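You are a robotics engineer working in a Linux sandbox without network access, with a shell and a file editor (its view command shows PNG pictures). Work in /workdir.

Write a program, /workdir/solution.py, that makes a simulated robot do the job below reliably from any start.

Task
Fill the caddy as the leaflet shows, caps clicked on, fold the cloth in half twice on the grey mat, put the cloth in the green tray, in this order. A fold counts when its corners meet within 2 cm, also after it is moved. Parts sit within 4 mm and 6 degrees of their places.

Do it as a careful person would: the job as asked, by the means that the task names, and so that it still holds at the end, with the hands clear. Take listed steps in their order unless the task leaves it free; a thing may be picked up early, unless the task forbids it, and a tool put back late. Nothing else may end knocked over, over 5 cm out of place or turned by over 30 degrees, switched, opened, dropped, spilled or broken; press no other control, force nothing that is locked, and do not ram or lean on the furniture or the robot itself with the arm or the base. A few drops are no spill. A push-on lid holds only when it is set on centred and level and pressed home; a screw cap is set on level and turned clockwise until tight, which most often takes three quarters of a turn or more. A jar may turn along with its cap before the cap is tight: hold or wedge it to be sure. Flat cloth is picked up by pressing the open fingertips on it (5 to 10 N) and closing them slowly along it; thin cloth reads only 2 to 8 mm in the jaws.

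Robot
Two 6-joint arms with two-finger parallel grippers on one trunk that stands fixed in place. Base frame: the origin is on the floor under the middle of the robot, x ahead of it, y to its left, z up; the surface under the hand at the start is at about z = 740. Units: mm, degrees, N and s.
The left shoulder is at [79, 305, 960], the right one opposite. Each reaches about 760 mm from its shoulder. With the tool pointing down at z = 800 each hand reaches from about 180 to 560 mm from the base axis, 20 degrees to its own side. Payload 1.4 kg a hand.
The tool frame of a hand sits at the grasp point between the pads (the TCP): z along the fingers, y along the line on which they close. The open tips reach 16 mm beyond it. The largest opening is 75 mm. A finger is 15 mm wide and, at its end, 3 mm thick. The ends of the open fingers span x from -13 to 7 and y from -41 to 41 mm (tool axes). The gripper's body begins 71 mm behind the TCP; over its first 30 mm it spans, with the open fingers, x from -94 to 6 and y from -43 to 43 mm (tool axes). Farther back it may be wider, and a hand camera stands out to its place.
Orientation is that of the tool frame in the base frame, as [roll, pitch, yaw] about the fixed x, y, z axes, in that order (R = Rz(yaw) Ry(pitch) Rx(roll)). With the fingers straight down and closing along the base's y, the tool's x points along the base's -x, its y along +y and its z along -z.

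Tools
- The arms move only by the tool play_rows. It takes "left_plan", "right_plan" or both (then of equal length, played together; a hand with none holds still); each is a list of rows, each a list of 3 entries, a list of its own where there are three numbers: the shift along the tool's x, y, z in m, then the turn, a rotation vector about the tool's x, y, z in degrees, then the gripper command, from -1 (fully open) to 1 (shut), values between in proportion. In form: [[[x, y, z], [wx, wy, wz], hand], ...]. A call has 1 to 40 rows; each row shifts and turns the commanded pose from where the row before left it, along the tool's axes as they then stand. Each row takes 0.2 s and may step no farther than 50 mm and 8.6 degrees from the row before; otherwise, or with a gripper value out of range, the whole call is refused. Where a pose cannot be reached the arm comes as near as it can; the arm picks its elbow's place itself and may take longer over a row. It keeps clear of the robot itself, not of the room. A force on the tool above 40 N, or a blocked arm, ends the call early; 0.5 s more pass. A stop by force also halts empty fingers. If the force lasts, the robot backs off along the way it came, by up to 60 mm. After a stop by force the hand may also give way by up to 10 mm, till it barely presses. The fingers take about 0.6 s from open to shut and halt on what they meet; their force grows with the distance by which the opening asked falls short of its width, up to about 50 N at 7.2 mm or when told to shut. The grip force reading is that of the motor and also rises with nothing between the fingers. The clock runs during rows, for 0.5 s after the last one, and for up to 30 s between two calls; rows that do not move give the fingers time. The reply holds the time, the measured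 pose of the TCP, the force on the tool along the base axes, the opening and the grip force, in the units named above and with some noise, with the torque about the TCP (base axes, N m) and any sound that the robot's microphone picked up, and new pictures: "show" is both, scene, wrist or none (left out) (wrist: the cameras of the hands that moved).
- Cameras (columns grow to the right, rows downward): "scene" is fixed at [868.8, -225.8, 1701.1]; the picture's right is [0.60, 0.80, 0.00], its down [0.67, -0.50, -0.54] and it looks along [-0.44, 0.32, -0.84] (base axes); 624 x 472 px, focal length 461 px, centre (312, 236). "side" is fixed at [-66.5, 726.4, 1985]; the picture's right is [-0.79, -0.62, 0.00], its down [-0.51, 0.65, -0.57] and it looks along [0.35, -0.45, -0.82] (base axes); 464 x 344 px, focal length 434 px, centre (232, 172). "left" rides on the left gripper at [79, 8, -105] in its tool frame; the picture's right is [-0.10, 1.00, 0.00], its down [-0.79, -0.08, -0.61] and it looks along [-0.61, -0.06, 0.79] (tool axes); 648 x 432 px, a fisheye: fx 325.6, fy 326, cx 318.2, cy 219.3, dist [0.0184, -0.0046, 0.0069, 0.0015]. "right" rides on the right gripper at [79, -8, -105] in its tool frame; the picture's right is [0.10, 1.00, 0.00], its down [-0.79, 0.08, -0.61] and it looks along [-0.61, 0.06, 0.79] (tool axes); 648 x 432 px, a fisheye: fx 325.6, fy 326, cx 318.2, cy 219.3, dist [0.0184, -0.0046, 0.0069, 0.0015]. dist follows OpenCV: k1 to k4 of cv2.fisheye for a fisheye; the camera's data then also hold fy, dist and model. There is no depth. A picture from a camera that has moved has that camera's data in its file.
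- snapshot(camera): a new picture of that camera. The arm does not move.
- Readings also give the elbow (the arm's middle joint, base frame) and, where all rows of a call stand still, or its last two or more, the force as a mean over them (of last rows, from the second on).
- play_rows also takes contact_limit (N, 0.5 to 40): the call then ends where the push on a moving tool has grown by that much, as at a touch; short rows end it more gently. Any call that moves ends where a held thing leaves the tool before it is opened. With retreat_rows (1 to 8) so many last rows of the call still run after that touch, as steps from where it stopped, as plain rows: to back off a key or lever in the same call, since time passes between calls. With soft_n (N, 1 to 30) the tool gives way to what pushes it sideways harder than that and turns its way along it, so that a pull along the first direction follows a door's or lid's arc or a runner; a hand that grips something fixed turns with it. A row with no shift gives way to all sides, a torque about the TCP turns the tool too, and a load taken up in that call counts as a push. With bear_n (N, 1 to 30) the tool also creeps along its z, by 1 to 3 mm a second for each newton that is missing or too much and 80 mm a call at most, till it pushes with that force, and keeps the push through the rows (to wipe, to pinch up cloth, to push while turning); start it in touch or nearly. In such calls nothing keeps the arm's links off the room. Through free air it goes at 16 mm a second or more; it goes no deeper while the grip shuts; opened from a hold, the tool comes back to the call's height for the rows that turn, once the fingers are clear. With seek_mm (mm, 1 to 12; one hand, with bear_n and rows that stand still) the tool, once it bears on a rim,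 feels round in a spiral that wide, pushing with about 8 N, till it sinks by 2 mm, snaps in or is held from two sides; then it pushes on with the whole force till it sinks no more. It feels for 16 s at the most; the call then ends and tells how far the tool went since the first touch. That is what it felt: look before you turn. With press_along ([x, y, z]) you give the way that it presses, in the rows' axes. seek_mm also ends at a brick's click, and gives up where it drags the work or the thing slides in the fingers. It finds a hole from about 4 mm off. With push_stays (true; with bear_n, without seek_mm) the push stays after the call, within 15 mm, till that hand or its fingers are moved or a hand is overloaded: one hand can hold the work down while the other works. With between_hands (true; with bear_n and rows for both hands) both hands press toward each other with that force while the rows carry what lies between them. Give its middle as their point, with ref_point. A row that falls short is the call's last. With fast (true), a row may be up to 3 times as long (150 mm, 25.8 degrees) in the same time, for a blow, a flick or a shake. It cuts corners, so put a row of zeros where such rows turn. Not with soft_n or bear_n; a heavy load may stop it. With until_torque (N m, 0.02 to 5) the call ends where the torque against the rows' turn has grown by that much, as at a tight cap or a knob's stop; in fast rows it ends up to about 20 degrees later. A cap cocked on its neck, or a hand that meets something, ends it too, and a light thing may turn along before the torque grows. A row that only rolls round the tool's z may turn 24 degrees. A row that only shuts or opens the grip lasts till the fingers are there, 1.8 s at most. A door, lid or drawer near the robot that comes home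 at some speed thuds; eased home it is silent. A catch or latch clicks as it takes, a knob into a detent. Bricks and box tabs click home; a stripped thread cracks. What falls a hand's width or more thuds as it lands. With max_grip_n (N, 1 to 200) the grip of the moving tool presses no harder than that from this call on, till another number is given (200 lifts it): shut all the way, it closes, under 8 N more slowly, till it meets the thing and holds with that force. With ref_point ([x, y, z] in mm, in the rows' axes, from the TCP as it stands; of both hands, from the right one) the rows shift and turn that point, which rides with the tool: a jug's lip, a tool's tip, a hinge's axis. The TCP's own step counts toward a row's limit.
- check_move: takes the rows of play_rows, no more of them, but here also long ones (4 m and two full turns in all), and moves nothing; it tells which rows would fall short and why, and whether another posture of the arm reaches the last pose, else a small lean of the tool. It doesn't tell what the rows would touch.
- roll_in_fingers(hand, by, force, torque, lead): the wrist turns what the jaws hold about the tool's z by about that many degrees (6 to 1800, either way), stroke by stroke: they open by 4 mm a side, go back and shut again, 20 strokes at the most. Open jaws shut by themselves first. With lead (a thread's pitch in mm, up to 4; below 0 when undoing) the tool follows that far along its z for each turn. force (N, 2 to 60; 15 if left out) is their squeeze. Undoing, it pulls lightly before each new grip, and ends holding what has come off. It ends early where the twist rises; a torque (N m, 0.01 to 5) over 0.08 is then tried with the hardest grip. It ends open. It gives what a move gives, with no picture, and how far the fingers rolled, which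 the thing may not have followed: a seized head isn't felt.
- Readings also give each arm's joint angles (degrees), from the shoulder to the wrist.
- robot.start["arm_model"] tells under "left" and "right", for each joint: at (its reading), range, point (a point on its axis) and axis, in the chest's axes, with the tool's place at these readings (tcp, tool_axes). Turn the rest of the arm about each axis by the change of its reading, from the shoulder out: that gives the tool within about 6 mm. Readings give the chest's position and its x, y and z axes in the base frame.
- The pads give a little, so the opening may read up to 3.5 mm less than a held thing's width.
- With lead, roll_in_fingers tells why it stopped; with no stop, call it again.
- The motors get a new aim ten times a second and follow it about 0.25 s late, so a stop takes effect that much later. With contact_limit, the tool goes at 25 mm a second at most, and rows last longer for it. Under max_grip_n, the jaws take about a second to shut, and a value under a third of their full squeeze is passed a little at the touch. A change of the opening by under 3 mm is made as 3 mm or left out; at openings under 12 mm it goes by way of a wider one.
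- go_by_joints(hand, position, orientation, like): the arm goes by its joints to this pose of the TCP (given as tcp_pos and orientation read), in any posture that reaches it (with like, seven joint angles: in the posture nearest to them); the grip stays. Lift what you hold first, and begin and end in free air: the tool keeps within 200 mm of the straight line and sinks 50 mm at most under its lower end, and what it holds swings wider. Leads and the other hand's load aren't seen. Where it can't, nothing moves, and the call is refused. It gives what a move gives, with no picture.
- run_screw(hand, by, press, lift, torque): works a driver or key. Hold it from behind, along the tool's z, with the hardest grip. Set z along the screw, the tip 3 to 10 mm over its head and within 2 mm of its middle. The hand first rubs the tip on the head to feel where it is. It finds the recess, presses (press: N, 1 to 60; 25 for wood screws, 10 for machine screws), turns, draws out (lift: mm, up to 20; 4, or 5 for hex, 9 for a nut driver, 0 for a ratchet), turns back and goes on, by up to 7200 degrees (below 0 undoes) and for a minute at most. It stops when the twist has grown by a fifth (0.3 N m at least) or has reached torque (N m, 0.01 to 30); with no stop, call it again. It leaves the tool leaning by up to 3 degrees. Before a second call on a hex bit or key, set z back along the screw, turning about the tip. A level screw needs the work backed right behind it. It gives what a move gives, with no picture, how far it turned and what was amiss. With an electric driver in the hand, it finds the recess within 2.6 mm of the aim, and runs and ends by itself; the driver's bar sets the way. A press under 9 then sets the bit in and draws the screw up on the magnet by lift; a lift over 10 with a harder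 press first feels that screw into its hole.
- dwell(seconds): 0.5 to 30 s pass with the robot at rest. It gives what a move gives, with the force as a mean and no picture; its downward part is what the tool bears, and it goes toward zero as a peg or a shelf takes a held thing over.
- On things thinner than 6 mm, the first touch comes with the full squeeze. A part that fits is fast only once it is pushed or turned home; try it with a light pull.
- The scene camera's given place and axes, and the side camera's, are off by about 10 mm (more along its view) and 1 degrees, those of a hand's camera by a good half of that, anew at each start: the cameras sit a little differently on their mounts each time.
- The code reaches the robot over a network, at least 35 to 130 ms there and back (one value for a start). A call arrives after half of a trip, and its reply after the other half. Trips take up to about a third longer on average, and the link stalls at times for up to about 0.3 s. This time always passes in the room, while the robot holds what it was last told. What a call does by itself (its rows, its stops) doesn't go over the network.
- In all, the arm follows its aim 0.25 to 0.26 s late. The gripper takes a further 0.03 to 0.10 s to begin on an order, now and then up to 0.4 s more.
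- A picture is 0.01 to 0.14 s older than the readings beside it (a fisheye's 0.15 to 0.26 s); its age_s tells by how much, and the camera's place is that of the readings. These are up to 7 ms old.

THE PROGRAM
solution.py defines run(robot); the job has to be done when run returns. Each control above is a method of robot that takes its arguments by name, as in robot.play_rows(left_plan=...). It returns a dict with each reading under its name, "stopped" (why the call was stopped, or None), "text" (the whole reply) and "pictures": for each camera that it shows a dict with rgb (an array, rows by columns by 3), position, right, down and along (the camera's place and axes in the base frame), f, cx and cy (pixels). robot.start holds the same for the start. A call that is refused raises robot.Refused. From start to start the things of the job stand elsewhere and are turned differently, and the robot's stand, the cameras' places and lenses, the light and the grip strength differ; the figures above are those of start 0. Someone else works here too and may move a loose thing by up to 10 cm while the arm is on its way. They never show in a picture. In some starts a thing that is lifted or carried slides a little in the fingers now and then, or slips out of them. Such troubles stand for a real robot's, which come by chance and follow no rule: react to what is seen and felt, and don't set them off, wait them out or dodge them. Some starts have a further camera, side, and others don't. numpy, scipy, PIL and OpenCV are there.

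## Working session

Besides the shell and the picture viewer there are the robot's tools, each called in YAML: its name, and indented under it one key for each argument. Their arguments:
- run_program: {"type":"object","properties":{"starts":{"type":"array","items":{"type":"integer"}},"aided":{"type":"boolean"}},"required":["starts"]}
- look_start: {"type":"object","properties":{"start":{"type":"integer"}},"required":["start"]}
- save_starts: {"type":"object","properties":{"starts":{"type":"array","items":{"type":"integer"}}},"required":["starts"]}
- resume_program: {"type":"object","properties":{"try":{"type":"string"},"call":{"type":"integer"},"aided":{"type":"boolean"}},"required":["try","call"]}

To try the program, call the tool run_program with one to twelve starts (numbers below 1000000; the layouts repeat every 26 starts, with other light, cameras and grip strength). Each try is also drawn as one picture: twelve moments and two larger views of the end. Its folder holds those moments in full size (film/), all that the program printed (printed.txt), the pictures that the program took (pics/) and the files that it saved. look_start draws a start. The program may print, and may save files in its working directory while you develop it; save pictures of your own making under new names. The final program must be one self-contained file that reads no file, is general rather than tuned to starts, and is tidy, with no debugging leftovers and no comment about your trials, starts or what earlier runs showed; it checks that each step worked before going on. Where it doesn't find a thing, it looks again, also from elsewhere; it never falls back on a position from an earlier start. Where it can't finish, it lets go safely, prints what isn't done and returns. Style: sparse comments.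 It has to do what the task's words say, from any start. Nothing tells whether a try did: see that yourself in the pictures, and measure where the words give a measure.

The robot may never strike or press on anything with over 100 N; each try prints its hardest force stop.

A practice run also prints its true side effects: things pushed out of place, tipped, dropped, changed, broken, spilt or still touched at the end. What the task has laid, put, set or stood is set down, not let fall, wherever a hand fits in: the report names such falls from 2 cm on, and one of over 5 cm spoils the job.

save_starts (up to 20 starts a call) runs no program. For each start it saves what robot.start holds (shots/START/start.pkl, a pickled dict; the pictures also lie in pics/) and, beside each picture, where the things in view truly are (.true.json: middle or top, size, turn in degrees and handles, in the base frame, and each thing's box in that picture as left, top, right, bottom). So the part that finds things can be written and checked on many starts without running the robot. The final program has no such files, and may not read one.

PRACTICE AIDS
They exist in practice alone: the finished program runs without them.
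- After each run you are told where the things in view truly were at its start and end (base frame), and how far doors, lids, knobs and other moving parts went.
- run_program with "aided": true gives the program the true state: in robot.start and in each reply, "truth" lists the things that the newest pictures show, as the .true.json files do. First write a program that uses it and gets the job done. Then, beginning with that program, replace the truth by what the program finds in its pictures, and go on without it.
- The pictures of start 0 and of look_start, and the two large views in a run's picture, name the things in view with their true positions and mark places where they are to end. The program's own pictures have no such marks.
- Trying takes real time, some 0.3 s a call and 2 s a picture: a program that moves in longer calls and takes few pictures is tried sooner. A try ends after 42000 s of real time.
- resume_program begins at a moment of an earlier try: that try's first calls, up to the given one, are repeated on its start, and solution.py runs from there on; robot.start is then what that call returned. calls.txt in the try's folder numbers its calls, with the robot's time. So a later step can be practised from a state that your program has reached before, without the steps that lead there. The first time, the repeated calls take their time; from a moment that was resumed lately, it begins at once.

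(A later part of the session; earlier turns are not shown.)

View /workdir/tmp/a.png

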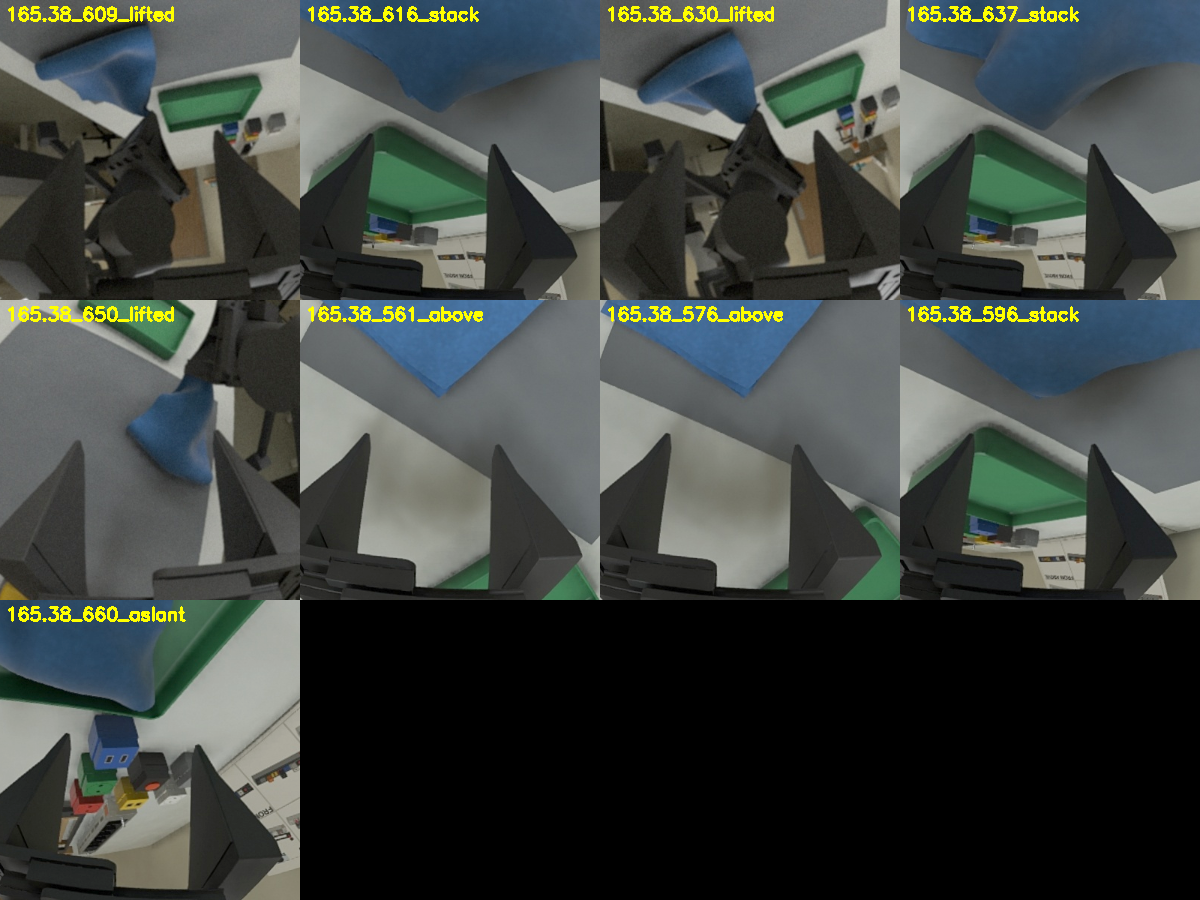

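View /workdir/runs/165_start38/film.png

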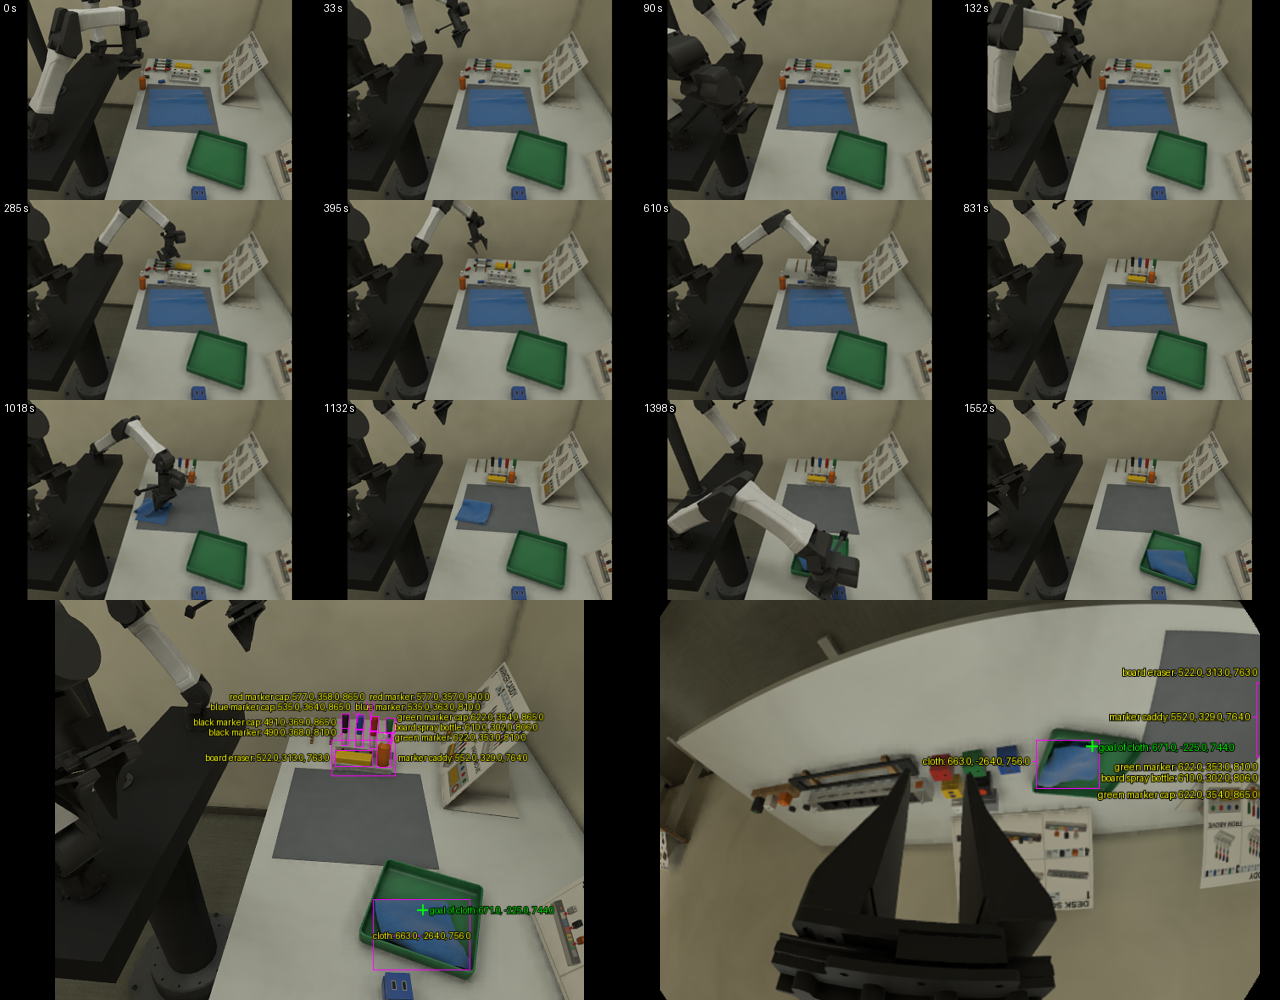

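```bash
cd /workdir && cat > t132.py <<'EOF'
import glob,re
n=0
for f in sorted(glob.glob('runs/1[56][0-9]_start*/out.txt')):
    t=open(f).read()
    for m in re.finditer(r'(?:opening ([\d.]+)\n)?gripped.*\nlifted (\d+) c3(.*) SPREAD (\d+).* ([\d.]+) \n\s+blue ([\d.]+) (\d+)',t):
        n+=1
        if int(m[4])>35 or float(m[6])>.3: print(f[5:8],f.split('start')[1][:-8],m[2],m[3],'spread',m[4],'open',m[1],m[5],'blue',m[6],m[7])
print(n)
EOF
python3 t132.py
```

```text
0
```

```bash
cd /workdir && grep -A1 -B2 "^lifted" runs/165_start38/out.txt | head -5 | cat -A | cut -c1-150; sed -i 's/ (\[\\d.\]+) \\n\\s+blue/ ([\\d.]+) *\\n\\s+blue/' t132.py; python3 t132.py
```

```text
     pinch right tilt 27 z -0.6 -1.3 -> -1.5 inner slid -20.0 opening 1.9$
gripped      605 c3  -60,-141,  5|   -1,   2,  3|    0,   1,  2|   -6,   9,  5| SPREAD 12 xy 11 top 33 74.9 1.9 $
lifted       609 c3  -70,-125, 72|   -2,   2,  3|   -1,   1,  1|   -7,   9,  1| SPREAD 11 xy 11 top 81 74.9 1.9 $
   blue 1.00 21$
--$
0
```

```bash
cd /workdir && sed -i 's/lifted (\\d+)/lifted +(\\d+)/' t132.py; python3 t132.py
```

```text
151 18 251   -63,-107, 84|   -4,   4, 12|   -1,   1,  1|   -6,   7, 11| spread 14 open 3.0 3.0 blue 0.74 21
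151 18 269   -75, -98,109|    2,   0, 12|    1,   2,  1|  -17,  24, 30| spread 42 open 4.4 4.4 blue 0.27 21
151 23 230     0,-132, 73|   -3,  11, 85|    7,  10, 12|  -21,  23, 72| spread 86 open 2.9 2.2 blue 1.00 21
151 23 251     2,-128, 85|    8,  -7, 25|    3,  -1,  4|  -10,   9, 13| spread 27 open 3.6 3.6 blue 0.78 21
151 23 270    15,-131, 89|    1,  -6, 28|    5,  -1,  2|   -4,   3, 10| spread 29 open 4.6 4.3 blue 0.85 21
151 23 291    25,-134, 90|   11,  -8, 12|    4,  -1, -3|    8,   3, -7| spread 22 open 6.7 6.5 blue 1.00 21
151 4 237   -43,-111, 90|   10,  -8, 14|    2,   0,  2|  -16,  18, 17| spread 37 open 2.5 2.5 blue 0.00 21
154 44 677   -69,-125,100|   -9,  -5, 91|  -17,  13, 72|  -23,  21, 96| spread 101 open 4.2 4.2 blue 0.00 21
156 44 272  -101,-102, 96|   11, -10, 29|   -7,   8, -1|  -26,  27, 27| spread 52 open 3.9 2.5 blue 0.00 21
156 70 241   -58,-114, 85|  -14,   6, 98|    6,  10, 15|  -26,  16, 84| spread 99 open 4.3 2.5 blue 0.69 21
157 44 173   -75,-114, 92|   -3,   3,  0|  -14,  15,  9|  -13,  14, 19| spread 27 open 4.2 1.9 blue 0.76 21
158 58 364    12, -91, 81|   17,  51, 80|   -9,   5, 74|  -23,  43, 80| spread 96 open 2.6 1.9 blue 1.00 21
158 58 384    21,-110, 83|   14,   3, 74|  -23, -19, 55|  -22,  19, 82| spread 87 open 4.1 3.3 blue 1.00 21
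158 58 402    20,-109, 88|   15,   6,101|   10, -17, 56|  -24,  23, 87| spread 102 open 3.0 3.0 blue 1.00 21
163 53 204   -19,-117, 90|   -1,   2,  2|   -1,  13, -2|  -19,  24, 21| spread 37 open 2.4 2.4 blue 0.00 21
164 76 585   -17,-140, 76|  -19,  17, 87|  -20,  18, 74|  -22,  23, 75| spread 91 open 3.7 3.7 blue 1.00 21
165 38 609   -70,-125, 72|   -2,   2,  3|   -1,   1,  1|   -7,   9,  1| spread 11 open 1.9 1.9 blue 1.00 21
165 38 630   -65,-127, 84|   -3,  -2, 19|    2,   5,  7|   -8,   6, 27| spread 29 open 4.8 4.3 blue 1.00 21
165 76 558   -45,-109, 81|    1,  -3, 11|    3,  -5,  2|  -22,  20,  8| spread 36 open 4.4 4.1 blue 0.00 21
96
```

```bash
cd /workdir && cat > t133.py <<'EOF'
import glob,re
for f in sorted(glob.glob('runs/1[56][0-9]_start*/out.txt')):
    t=open(f).read()
    if '\nfreed' not in t: continue
    t=t[t.index('\nfreed'):];s=''
    for l in t.splitlines():
        m=re.match(r'(freed|patted|above|STOW).*SPREAD (\d+) xy (\d+)',l)
        if m: s+=' %s%s/%s'%(m[1][0],m[2],m[3])
        m=re.match(r'\s+height (\S+)',l)
        if m: s+=' h'+m[1]
    if ' p' in s or s.count(' a')>1: print(f[5:8],f.split('start')[1][:-8],s)
EOF
python3 t133.py; for s in 76 27 48; do echo; ./lg.sh 165_start$s '^opened' 45 | cut -c1-2600 | sed 's/ top [0-9]* [0-9. ]*;/;/g'; done
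```

```text
151 1  f124/123 h19 p123/123 h6 a123/123 S119/119
151 15  f22/16 h23 p25/23 h15 a25/23 a31/26 S31/26
151 18  f35/23 h26 p40/36 h12 a40/36 a36/35 S36/34
151 22  f30/14 h27 p23/23 h15 a23/23 S23/23
153 14  f25/9 h25 p14/14 h8 a14/14 a10/8 S11/11
153 15  f280/280 h9 a280/280 a282/282 a276/276 a285/285 a281/281 S281/281
153 18  f231/231 h18 p232/232 h13 a232/232 S232/231
153 20  f21/9 h14 a21/9 a32/29 a26/20 S26/20
153 23  f31/24 h26 p35/34 h14 a35/34 S35/34
153 24  f13/7 h21 p8/8 h7 a8/8 S8/6
153 3  f16/12 h22 p14/14 h8 a14/14 a15/14 S15/14
154 45  f26/16 h16 a26/16 a22/17 a26/25 a25/23 S24/22
154 47  f28/27 h26 p25/25 h15 a25/25 S23/20
154 50  f19/17 h18 p19/16 h10 a19/16 S19/16
154 51  f17/14 h22 p22/22 h7 a22/22 S23/23
156 12  f23/8 h21 p14/8 h12 a14/8 S12/7
156 13  f289/289 h18 p283/282 h2 a283/282 a286/284 S286/284
156 22  f35/21 h34 p31/31 h17 p33/32 S33/32
156 4  f14/11 h21 p15/14 h5 a15/14 S16/15
156 44  f47/46 h27 p39/35 h7 a39/35 a39/34 a38/30 S40/35
157 12  f13/7 h19 p9/8 h8 a9/8 S7/6
157 40  f18/12 h15 a18/12 a14/11 S14/9
157 44  f24/14 h18 p20/15 h19 p21/17 S18/16
158 52  f16/7 h20 p9/8 h7 a9/8 S9/8
158 56  f12/7 h19 p7/7 h6 a7/7 S8/8
158 57  f20/9 h22 p23/23 h9 a23/23 S22/22
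158 60  f14/4 h17 p12/6 h11 a12/6 S12/6
158 70  f24/21 h14 a24/21 a12/11 S12/11
163 52  f13/5 h25 p11/9 h11 a11/9 S11/9
163 53  f38/23 h15 a38/23 a29/28 S30/23
163 54  f33/32 h14 a33/32 a38/38 S38/38
163 55  f108/106 h16 a108/106 a106/105 a107/106 S109/106
163 59  f19/16 h14 a19/16 a18/18 S18/18
163 61  f32/21 h23 p38/36 h5 a38/36 S38/36
164 49  f36/30 h18 p30/29 h4 a30/29 a35/32 S34/32
164 51  f22/13 h16 a22/13 a20/17 S20/16
164 59  f35/18 h27 p21/21 h9 a21/21 S21/21
164 64  f11/4 h20 p7/5 h7 a7/5 S9/6
164 69  f20/19 h20 p20/19 h5 a20/19 S20/19
164 76  f17/14 h23 p21/21 h18 p21/21 S23/23
165 27  f34/28 h19 p40/33 h16 a40/33 a29/22 a26/25 S27/25
165 38  f9/8 h31 p29/28 h10 a29/28 a30/30 a35/35 a35/35
165 44  f19/5 h23 p17/5 h12 a17/5 S16/7
165 48  f18/6 h29 p13/10 h20 p20/19 S20/18
165 49  f17/16 h19 p18/18 h9 a18/18 a16/15 a13/13 S15/13
165 76  f27/22 h20 p27/22 h7 a27/22 a33/24 S33/24

opened 452 c3 12, 160, 1| -9, -11, 9| -10, 0, 9| 298 309;above 456 c3 12, 160, 1| -9, -11, 9| -10, 0, 9| 298 309; c21 [1 2] outmost [3 -2] top [-7 -6] [-7 -8];above 468 c3 12, 160, 1| -9, -11, 9| -10, 1, 9| 297 309; c21 [1 2] outmost [3 -1] top [-6 -5] [-7 -7];above 471 c3 12, 160, 1| -9, -11, 9| -10, 1, 9| 297 309; c30 [3 -2] outmost [1 -1] top [-13 -2] [-14 -2];FOLD_ONCE 473 c3 12, 160, 1| -9, -11, 9| -10, 1, 9| 297 309;checkpoint 473 fold-once;end right 476 c3 12, 160, 1| -9, -11, 9| -10, 1, 9| 297 309 top 19 41.8 41.1 err -0.4,1.7; pin [21 -3] [35 2]; pinch right tilt 10 z 0.5 3.3 -> 2.4 inner slid 3.5 opening 1.9;raised 485 c3 -52, 113, 37| 1, -3, 3| -4, 5, 10| 257 267; blue 0.00 21; inset -31 24 excess 0;laid6 488 c3 -39,-114, 10| -26, 36, 13| -2, 5, 10| -29, 34, 9| SPREAD 46 xy 45;@c3 laid f-44,12 t-45,10;@c3 open f-43,11 t-45,9;@c3 iron f-15,4 t-43,17;@c3 up f-17,42 t-43,17 v1;above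 498 c3 -37,-115, 17| -9, 15, 4| -2, 5, 10| -27, 33, 16| SPREAD 46 xy 43; c23 [1 2] outmost [0 1] top [-30 13] [-43 1];above 512 c3 -32,-129, 16| -7, 4, 6| -2, 2, 7| -22, 19, 15| SPREAD 33 xy 29; c23 [1 2] outmost [2 0] top [-18 7] [-29 -4];above 525 c3 -27,-140, 16| -3, -8, 6| 0, -10, 5| -17, 8, 15| SPREAD 27 xy 25; c23 [1 2] outmost [10 -6] top [-5 4] [-17 -8];FOLD_AGAIN 527 c3 -27,-140, 16| -3, -8, 6| 0, -10, 5| -17, 8, 15| SPREAD 27 xy 25;checkpoint 527 fold-again; refit tray 0.93 moved [-0.9 -0.3 1.2] err [-0.1 0.1 1.5]; JUMP 536 tray [643 -424 744] [554 -423 744]; JUMP 536 green tray [643 -424 755] [554 -423 755]; refit tray 0.93 moved [-0.3 0.6 0] err [0.2 -0.8 1.5]; tray tilt 0 [4 3] -15 -> -4 (-4);stack 543 c3 -27,-140, 16| -3, -8, 6| 0, -10, 5| -17, 8, 15| SPREAD 27 xy 25 top 18 41.8 69.9 err 2.8,0.6 1.7,; pin [44 14] [43 18]; pinch right tilt 26 z 0.7 -0.2 -> -0.4 inner slid -31.1 opening 4.4;gripped 554 c3 -29,-126, 20| 3, -6, 9| 2, -5, 0| -20, 17, 19| SPREAD 36 xy 33;lifted 558 c3 -45,-109, 81| 1, -3, 11| 3, -5, 2| -22, 20, 8| SPREAD 36 xy 35; blue 0.00 21; drape skew -3 tilt 39;down 560 c3 202,-369, 27| 3, -4, 9| 3, -5, 0| -23, 18, 11| SPREAD 36 xy 35;freed 562 c3 204,-387, 31| -1, -10, 4| -4, -13, 1| -21, -1, 17| SPREAD 27 xy 22;aslant 568 c3 204,-387, 31| -1, -10, 4| -4, -13, 1| -21, -1, 17| SPREAD 27 xy 22; height 20 [12 13 16 29];patted 576 c3 205,-388, 22| -2, -12, 2| -3, 

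opened 717 c3 -22, 129, 1| 1, -2, 1| -4, 3, 2| 302 307;above 721 c3 -22, 129, 1| 1, -2, 1| -4, 3, 2| 302 307; c21 [2 -1] outmost [0 -0] top [-6 0] [-5 -1];above 724 c3 -22, 129, 1| 1, -2, 1| -4, 3, 2| 302 307; c30 [2 -1] outmost [1 -2] top [-3 1] [-1 -2];FOLD_ONCE 726 c3 -22, 129, 1| 1, -2, 1| -4, 3, 2| 302 307;checkpoint 726 fold-once;end right 729 c3 -22, 129, 1| 1, -2, 1| -4, 3, 2| 302 307 top 9 41.8 40.7 err 2.1,0.4; pin [32 0] [33 1]; pinch right tilt 16 z -0.4 2.7 -> 1.5 inner slid 1.1 opening 2.1;raised 739 c3 -77, 74, 45| 9, -7, 5| -1, 8, 2| 247 264; blue 0.00 21; inset -22 28 excess 6;laid7 743 c3 -45,-150, 21| -27, 35, 26| 13, 8, 0| -35, 25, 20| SPREAD 55 xy 51;@c3 laid f-43,13 t-43,21;@c3 open f-44,13 t-28,9;@c3 iron f-25,4 t-28,4;@c3 up f-27,39 t-28,8 v-1;above 754 c3 -33,-160, 8| -8, -3, 6| 12, 8, 0| -22, 16, 7| SPREAD 36 xy 36; c23 [2 -1] outmost [10 9] top [-28 -2] [-28 -1];above 770 c3 -26,-165, 9| -4, -4, 4| 13, 7, 0| -15, 12, 8| SPREAD 30 xy 29; c23 [2 -1] outmost [11 10] top [-19 0] [-19 -0];above 785 c3 -14,-168, 9| -3, -4, 3| 13, 7, 0| -3, 10, 8| SPREAD 20 xy 20; c23 [2 -1] outmost [12 9] top [-7 4] [-8 6];FOLD_AGAIN 787 c3 -14,-168, 9| -3, -4, 3| 13, 7, 0| -3, 10, 8| SPREAD 20 xy 20;checkpoint 787 fold-again; refit tray 1.00 moved [-0.5 5.6 0.1] err [1.1 3.7 -1.7]; refit tray 1.00 moved [-0.8 -3.7 2.4] err [-0.1 0.8 0.7]; tray tilt 20 [3 -5] 10 -> -14 (-14);stack 802 c3 -14,-168, 9| -3, -4, 3| 13, 7, 0| -3, 10, 8| SPREAD 20 xy 20 top 25 41.8 69.7 err 0.6,-1.9 -0.9,-; pin [42 12] [37 11]; pinch right tilt 26 z -1.2 -1.0 -> -1.0 inner slid -34.8 opening 2.5;gripped 810 c3 -29,-163, 23| -0, 1, 18| 1, 0, 0| -16, 13, 22| SPREAD 31 xy 21;lifted 814 c3 -50,-144, 85| -5, 5, 16| 1, 0, 0| -21, 16, 15| SPREAD 31 xy 28; blue 0.00 21; drape skew -31 tilt 42;down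 817 c3 95,-390, 19| -4, 5, 17| 0, -1, 1| -9, 20, 5| SPREAD 23 xy 23;freed 819 c3 101,-388, 22| 5, 9, 20| 1, 5, 0| 2, 28, 19| SPREAD 34 xy 28;aslant 825 c3 101,-388, 22| 5, 9, 20| 1, 5, 0| 2, 28, 19| SPREAD 34 xy 28; height 19 [1 1 21 20];patted 833 c3 105,-384, 26| 2, 3, 16| 0, 4, 1| 6, 32, 23| SPREAD 40 xy 33;aslant 839 c3 105,-384, 26| 2, 3, 16| 0, 4, 1| 6, 32, 23| SPREAD 40 xy 33; height 16 [1 2 17 24];above 842 c3 105,-384, 26| 2, 3, 16| 0, 4, 1| 6, 32, 23| SPREAD 40 xy 33; c

opened 488 c3 -56, 141, 1| -2, -10, 3| -9, -2, 9| 298 307;above 492 c3 -56, 141, 1| -2, -10, 3| -9, -2, 9| 298 307; c21 [2 0] outmost [4 -3] top [-4 -6] [-6 -7];above 505 c3 -56, 141, 1| -2, -10, 3| -8, 0, 9| 296 307; c21 [2 0] outmost [3 -2] top [-5 -6] [-6 -5];above 508 c3 -56, 141, 1| -2, -10, 3| -8, 0, 9| 296 307; c30 [3 -2] outmost [0 -2] top [-9 -4] [-9 -5];FOLD_ONCE 510 c3 -56, 141, 1| -2, -10, 3| -8, 0, 9| 296 307;checkpoint 510 fold-once;end right 513 c3 -56, 141, 1| -2, -10, 3| -8, 0, 9| 296 307 top 14 42.5 41.0 err 0.7,0.4; pin [24 2] [35 5]; pinch right tilt 21 z -0.5 2.4 -> 0.9 inner slid -1.6 opening 2.7;raised 521 c3 -90, 76, 46| 10, -6, 4| -6, 1, 9| 242 253; blue 0.00 21; inset -12 32 excess 0;laid6 525 c3 -47,-138, 20| -15, 38, 23| -5, 0, 9| -23, 26, 19| SPREAD 47 xy 41;@c3 laid f-35,11 t-34,20;@c3 open f-35,11 t-23,18;@c3 iron f-13,3 t-16,6;@c3 up f-14,43 t-16,9 v-1;above 536 c3 -37,-154, 9| -5, -8, 7| -3, -1, 6| -13, 10, 8| SPREAD 20 xy 20; c23 [2 0] outmost [6 -7] top [-13 4] [-16 -1];above 552 c3 -29,-166, 11| -4, -9, 10| -3, -3, 7| -5, -2, 10| SPREAD 14 xy 10; c23 [2 0] outmost [8 -7] top [-0 -4] [-3 -5];FOLD_AGAIN 554 c3 -29,-166, 11| -4, -9, 10| -3, -3, 7| -5, -2, 10| SPREAD 14 xy 10;checkpoint 554 fold-again; refit tray 0.87 moved [0.3 0.4 0.9] err [-0.8 -0.4 1.1]; JUMP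 562 tray [609 -443 744] [587 -432 744]; JUMP 562 green tray [609 -443 755] [587 -432 755]; refit tray 0.91 moved [-1.3 -0.5 0.2] err [-0.6 -0.5 1.3]; tray tilt 0 [3 -4] -1 -> -8 (-8);stack 569 c3 -29,-166, 11| -4, -9, 10| -3, -3, 7| -5, -2, 10| SPREAD 14 xy 10 top 15 42.5 69.7 err 1.6,-0.8 9.; pin [45 11] [40 8]; pinch right tilt 32 z -0.7 -0.6 -> -0.9 inner slid -31.7 opening 2.3;gripped 578 c3 -29,-155, 23| -4, 3, 20| 0, 0, 1| -6, 5, 22| SPREAD 23 xy 8;lifted 582 c3 -49,-140, 89| -7, 6, 19| 0, 0, 2| -9, 8, 20| SPREAD 23 xy 12; blue 0.00 21; drape skew -7 tilt 39;down 584 c3 176,-387, 34| -4, 4, 20| 0, 0, 1| -6, 8, 21| SPREAD 23 xy 10;freed 586 c3 181,-393, 32| -2, -5, 16| -2, -0, 9| -2, 1, 18| SPREAD 18 xy 6;aslant 592 c3 181,-393, 32| -2, -5, 16| -2, -0, 9| -2, 1, 18| SPREAD 18 xy 6; height 29 [12 21 28 30];patted 600 c3 186,-395, 22| -1, -10, 8| -3, -8, 5| -0, -5, 9| SPREAD 13 xy 10;aslant 606 c3 186,-395, 22| -1, -10, 8| -3, -8, 5| -0, -5, 9| SPREAD 13 xy 10; heigh
```

```bash
cd /workdir && ./cv.sh 4 '165_start76/v_47[1-9]*' '165_start76/v_4[89]*' '165_start76/v_5[0-4]*' '165_start27/v_72[4-9]*' '165_start27/v_7[3-8]*'
```

```text
(no output)
```

View /workdir/tmp/a.png

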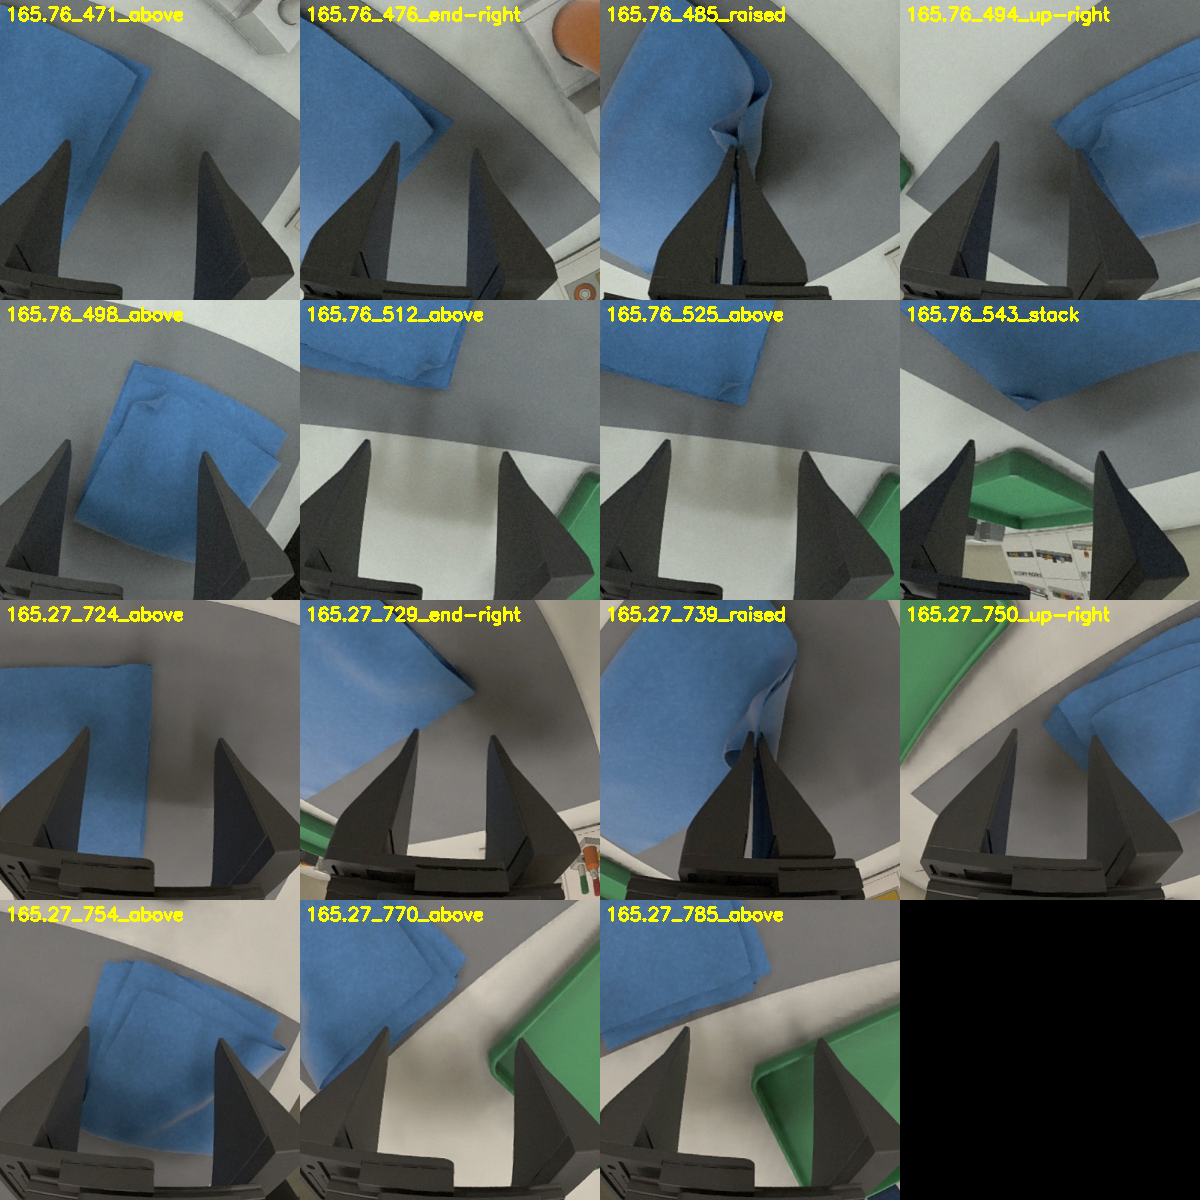

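```bash
cd /workdir && cat uv.sh | head -30; for r in 158 163 164; do echo $r; ./uv.sh $r FOLD_AGAIN STOW | cut -c1-120; done
```

```text
#!/bin/bash
# uv.sh RUN [tags] : (u,v,z) of c0|c1|c3 against c2
python3 - "$@" <<'PY'
import sys,glob,re,numpy as np
tags=sys.argv[2:] or ['FOLD_AGAIN','STOW']
for d in sorted(glob.glob(f'runs/{sys.argv[1]}_start*'),key=lambda d:int(d.split('start')[1].split('_')[0])):
    out=d.split('start')[1]+':'
    for l in open(d+'/out.txt',errors='ignore').read().split('\n'):
        l=re.sub(r' +',' ',l).strip();w=l.split(' ')[0]
        if w=='VARIANT' and '{}' not in l: out+=' '+re.sub(r"[' :{}]|steps.*?\],?",'',l[8:])
        if w=='FOLD_ONCE': out+=' F1 '+'|'.join(re.sub(' ','',p).rsplit(',',1)[0] for p in l.split('|')[1:3])
        if any(w.startswith(t) for t in tags) and 'SPREAD' in l:
            P=[np.array(p.split(','),float) for p in l.split('|')[1:4]];m=re.search(r'SPREAD (\d+) xy (\d+) top (\S+)',l)
            out+=' %s '%{'FOLD_AGAIN':'F2'}.get(w,w)+'|'.join('%d,%d,%d'%(round((p[0]-p[1])*.707),round((p[0]+p[1])*.707),p[2]) for p in P)+' S%s/%s'%(m[1],m[2])
        if w in('STUCK','Traceback') and not l[-1].isdigit(): out+=' '+l[:44]
    print(out)
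PY
158
52: F1 -3,-8|-9,3 F2 4,12,3|-3,0,3|0,4,6 S14/14 STOW 6,4,4|3,-1,2|4,4,7 S9/8
53: STUCK the cloth is out of reach take_corners
54: F1 -9,-8|-12,2 F2 1,2,3|-6,-3,2|-3,0,8 S8/8 STOW 4,4,7|-2,2,0|1,5,8 S9/6
56: F1 -5,-8|-8,-1 F2 4,-5,3|-4,8,3|-4,4,5 S16/16 STOW 6,-1,4|-1,-1,2|-1,5,5 S8/8
57: F1 5,-13|-8,7 F2 1,21,3|-4,-1,3|-2,2,6 S22/22 STOW 0,17,4|-1,-5,3|4,4,4 S22/22
58: F1 32,-9|5,1 F2 -18,34,32|-1,30,17|-6,-7,12 S50/43 STUCK the corners of the pack could not be p
59: STUCK the left camera could not be calibrate
60: F1 -7,-7|-10,1 F2 -2,-2,5|0,-1,4|-2,2,9 S9/4 STOW 1,1,10|1,-1,9|1,5,11 S12/6
61: F1 -6,-10|-12,-1 F2 -4,6,4|-4,6,2|-4,4,5 S8/7 STOW 0,7,1|1,3,1|-1,6,4 S8/7
62: F1 -9,-6|-11,6 F2 1,2,4|0,-1,3|0,3,8 S8/4 STOW 1,0,7|4,-1,6|1,2,8 S8/4
63: F1 -5,-10|-11,1 F2 -1,3,6|-2,-5,5|-3,3,9 S10/8 STOW 2,-2,2|2,-1,2|4,1,8 S9/4
70: F1 -6,-5|1,1 F2 2,-4,2|-1,5,1|-9,-4,5 S13/12 STOW 3,-6,2|4,-2,2|-6,1,6 S12/11
163
52: F1 -9,-9|-11,2 F2 -3,3,5|-4,-5,4|-2,2,9 S9/8 STOW 3,-7,4|1,-8,3|4,-7,7 S11/9
53: F1 -7,-5|-6,0 F2 8,-12,0|-5,1,2|-4,-1,18 S24/18 STOW 11,-10,0|-8,4,2|-11,-6,20 S30/23
54: F1 -8,1|-6,11 F2 5,-36,5|-5,18,1|-1,0,9 S55/55 STOW 13,-25,-1|-1,10,-1|8,6,7 S38/38
55: F1 -9,-10|-7,3 F2 12,-2,0|-2,9,3|-7,3,6 S21/20 STOW 102,31,22|1,-4,4|88,42,12 S109/106
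57: F1 -1,-3|-8,7 F2 5,-8,0|-6,8,4|-3,3,9 S20/19 STOW 13,2,7|1,2,12|5,5,22 S23/13
58: F1 -12,-9|-9,4 F2 5,-4,4|3,1,3|-1,-1,6 S7/6 STOW 1,4,13|1,0,11|2,5,15 S16/5
59: F1 2,2|-2,13 F2 5,-5,0|-5,9,2|0,4,6 S17/17 STOW 11,-1,4|-6,4,2|6,5,3 S18/18
61: F1 -9,-10|-11,4 F2 0,-3,5|5,-9,6|-6,1,7 S15/15 STOW -1,-7,3|5,-16,1|-16,13,13 S38/36
65: F1 -7,-8|-9,3 F2 -2,4,5|-4,-5,4|-4,3,9 S10/9 STOW -1,1,8|-3,0,6|-1,1,10 S10/3
67: F1 -11,-12|-12,5 F2 -1,-1,6|1,-6,6|-2,8,9 S14/14 STOW -5,5,16|-1,4,13|-4,11,15 S19/12
72: F1 -6,-4|-7,4 F2 5,2,3|-3,6,2|0,3,6 S9/9 STOW 7,1,10|0,0,6|1,1,14 S14/7
75: F1 -8,-9|-12,3 F2 4,2,3|0,-6,2|-2,2,9 S11/9 STOW 5,1,4|1,-2,2|3,3,6 S7/5
164
48: STUCK the red cap is not in its place fill p
49: F1 -6,1|-7,9 F2 4,-16,1|-3,8,9|-4,1,10 S27/26 STOW 13,-8,0|4,22,12|12,5,11 S34/32
51: F1 -7,-6|-11,3 F2 8,-5,0|-4,2,2|-3,0,9 S15/13 STOW 13,-10,11|-1,-1,2|6,0,19 S20/16
59: F1 -9,-4|3,16 F2 1,-8,1|-5,13,7|-4,1,9 S24/23 STOW 6,-1,9|-15,1,7|-1,8,15 S21/21
64: F1 -7,-8|-11,1 F2 -1,2,4|-1,-4,3|-2,2,7 S8/6 STOW 1,-5,7|2,-5,6|-2,-2,8 S9/6
66: STUCK the eraser is not in its place fill pl
68: F1 -5,-5|-3,5 F2 -5,1,5|-3,10,6|-5,2,8 S12/10 STOW -3,0,5|2,1,3|-1,0,7 S7/5
69: F1 1,-3|-13,6 F2 -4,-5,4|-7,10,6|-7,4,12 S15/15 STOW 2,-8,-2|-8,8,1|-2,8,4 S20/19
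71: F1 -9,-7|-7,4 F2 -6,0,6|-1,-1,6|-4,4,10 S12/6 STOW -1,0,7|3,-1,6|-1,3,9 S10/6
73: STUCK the black cap is not in its place fill
76: F1 -7,-7|-7,14 F2 8,3,4|3,-4,2|5,4,5 S10/9 STOW 6,14,-1|3,18,-3|1,23,-3 S23/23
1025: F1 -10,-12|-20,-1 F2 -6,0,2|-13,-13,2|-6,1,3 S19/19 STOW -5,-2,1|-13,-20,-4|-5,2,1 S24/24
```

```bash
cd /workdir && cat > tmp/e.py <<'EOF'
from ed import *
sub('src/k_caddy.py',"[3, 3, 3, 3, 3, 3], (10, 6, 3, 2), self.blockers(thing, view), about=thing.middle())","spread, (10, 6, 3, 2), self.blockers(thing, view), about=thing.middle())")
sub('src/k_caddy.py',"        tilt = lambda pose: np.degrees(norm(pose.R[:2, 2]))\n","        tilt, spread = lambda pose: np.degrees(norm(pose.R[:2, 2])), [2, 2, 3, 7, 7, 3] if leaning else [3] * 6\n")
sub('src/k_caddy.py',"found[1] - tilt(found[0]) / 200)","found[1] + tilt(found[0]) / 500)")
sub('src/m_cloth.py',"""                    if arm.opening > HELD and self.all_lifted(corner, edges):""","""                    if arm.opening > HELD and (2.55 > arm.opening > gripped - .4 or self.all_lifted(corner, edges)):""")
sub('src/m_cloth.py',"down, lift = arm.tool(), self.trailing(","gripped, down, lift = arm.opening, arm.tool(), self.trailing(")
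sub('src/m_cloth.py',"80 * edges[0] - 330 * edges[1] + 250 * UP","130 * edges[0] - 310 * edges[1] + 250 * UP")
block('src/m_cloth.py',"    def flatten(self, corner, out):","    def stow(self):",'''    def tips(self, corner, edges):
        """Where the outermost corner is, also in height, from two pictures."""
        out = unit(sum(edges))
        views = [self.watch(self.right, corner, offset) for offset in (170 * (UP - out), 200 * UP)]
        aslant, above = [cloth_corner([view], corner + 20 * out, *edges, corner[2], 70) for view in views]
        self.tell('aslant', None, views[0])  # dev
        if above is None:
            raise Stuck('the corners were not seen')
        aslant = corner + 60 * out if aslant is None else aslant
        slopes = [(tip - view.pose.p) @ out / (view.pose.p - corner)[2] for tip, view in zip((aslant, above), views)]
        return above + (above - aslant) @ out / (slopes[1] - slopes[0]) * UP

    def flatten(self, corner, out):
        """Pats the corners down if they stand up, and evens them up."""
        edges = rot(2, np.array([45, -45])) @ out
        tips = self.tips(corner, edges)
        log('    height %.0f' % (tips - corner)[2], (self.corners()[[2, 1, 0, 3], 2] - corner[2]).round())  # dev
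        if (tips - corner)[2] > K('stand', 18):
            self.pat(self.right, corner - 20 * out + 3 * UP, out)
            self.tell('patted')  # dev
            tips = self.tips(corner, edges)
        if (tips - corner)[2] < K('stand', 18):
            self.even_up(self.right, level(tips, corner[2]), edges, K('in3', 6), K('close3', 11), 3)

''')
EOF
PYTHONPATH=. python3 tmp/e.py; python3 build.py dbg cdbg full; python3 - <<'EOF'
s=open('t129.py').read()
s=s[:s.index("        seats=b.seat")]+'''        b.eraser.shape=ERASER;N=[];b.note=lambda *a:N.append(a);ok=b.sits(b.eraser,v);true=t[0]['centre'][2]<765
        out.append(ok==true)
        if ok!=true: print(run[:3],run[9:],n,'true t%d z%d'%(t[0].get('tilt'),t[0]['centre'][2]-761),'el %.0f'%np.degrees(np.arcsin(unit(v.pose.p-b.eraser.middle())[2])),N[0][0],N[0][3])
print(len(out),sum(out))
'''
open('t129.py','w').write(s)
EOF
python3 t129.py | grep -v unmoved; sed -i 's/b.desc(st)/slant(st.tool)/' t131.py; python3 t131.py
```

```text
165 1025 474 true t0 z0 el 49 seated? [-3.28 -0.52  6.16] tilt 5.9 0.9772727272727273
165 76 369 true t0 z0 el 49 seated? [-2.47  1.74  6.42] tilt 5.0 0.9743589743589743
83 81
False True 16.23356242184059
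51.723860323743274 33.248307957683274 <lib.Thing object at 0x7fc979cb5400> 51.5
False True 20.124934152118747
10.5648527978603 43.98606563054187 None 56.5
False True 16.707854080185175
16.954193158302978 22.874001719501877 <lib.Thing object at 0x7fc992da04d0> 51.5
False True 0.9976410991514854
24.209454139016987 34.522138534451855 <lib.Thing object at 0x7fc974ac2bd0> 51.5
```

```bash
cd /workdir && sed -i 's|found\[1\] + tilt(found\[0\]) / 500)|found[1] + .03 * (tilt(found[0]) > 12))|' src/k_caddy.py && ./var.sh none "[dict()]" dbg cdbg full && python3 t129.py | grep -v unmoved
```

```text
165 1025 474 true t0 z0 el 49 seated? [-3.28 -0.52  6.16] tilt 5.9 0.9772727272727273
83 82
```

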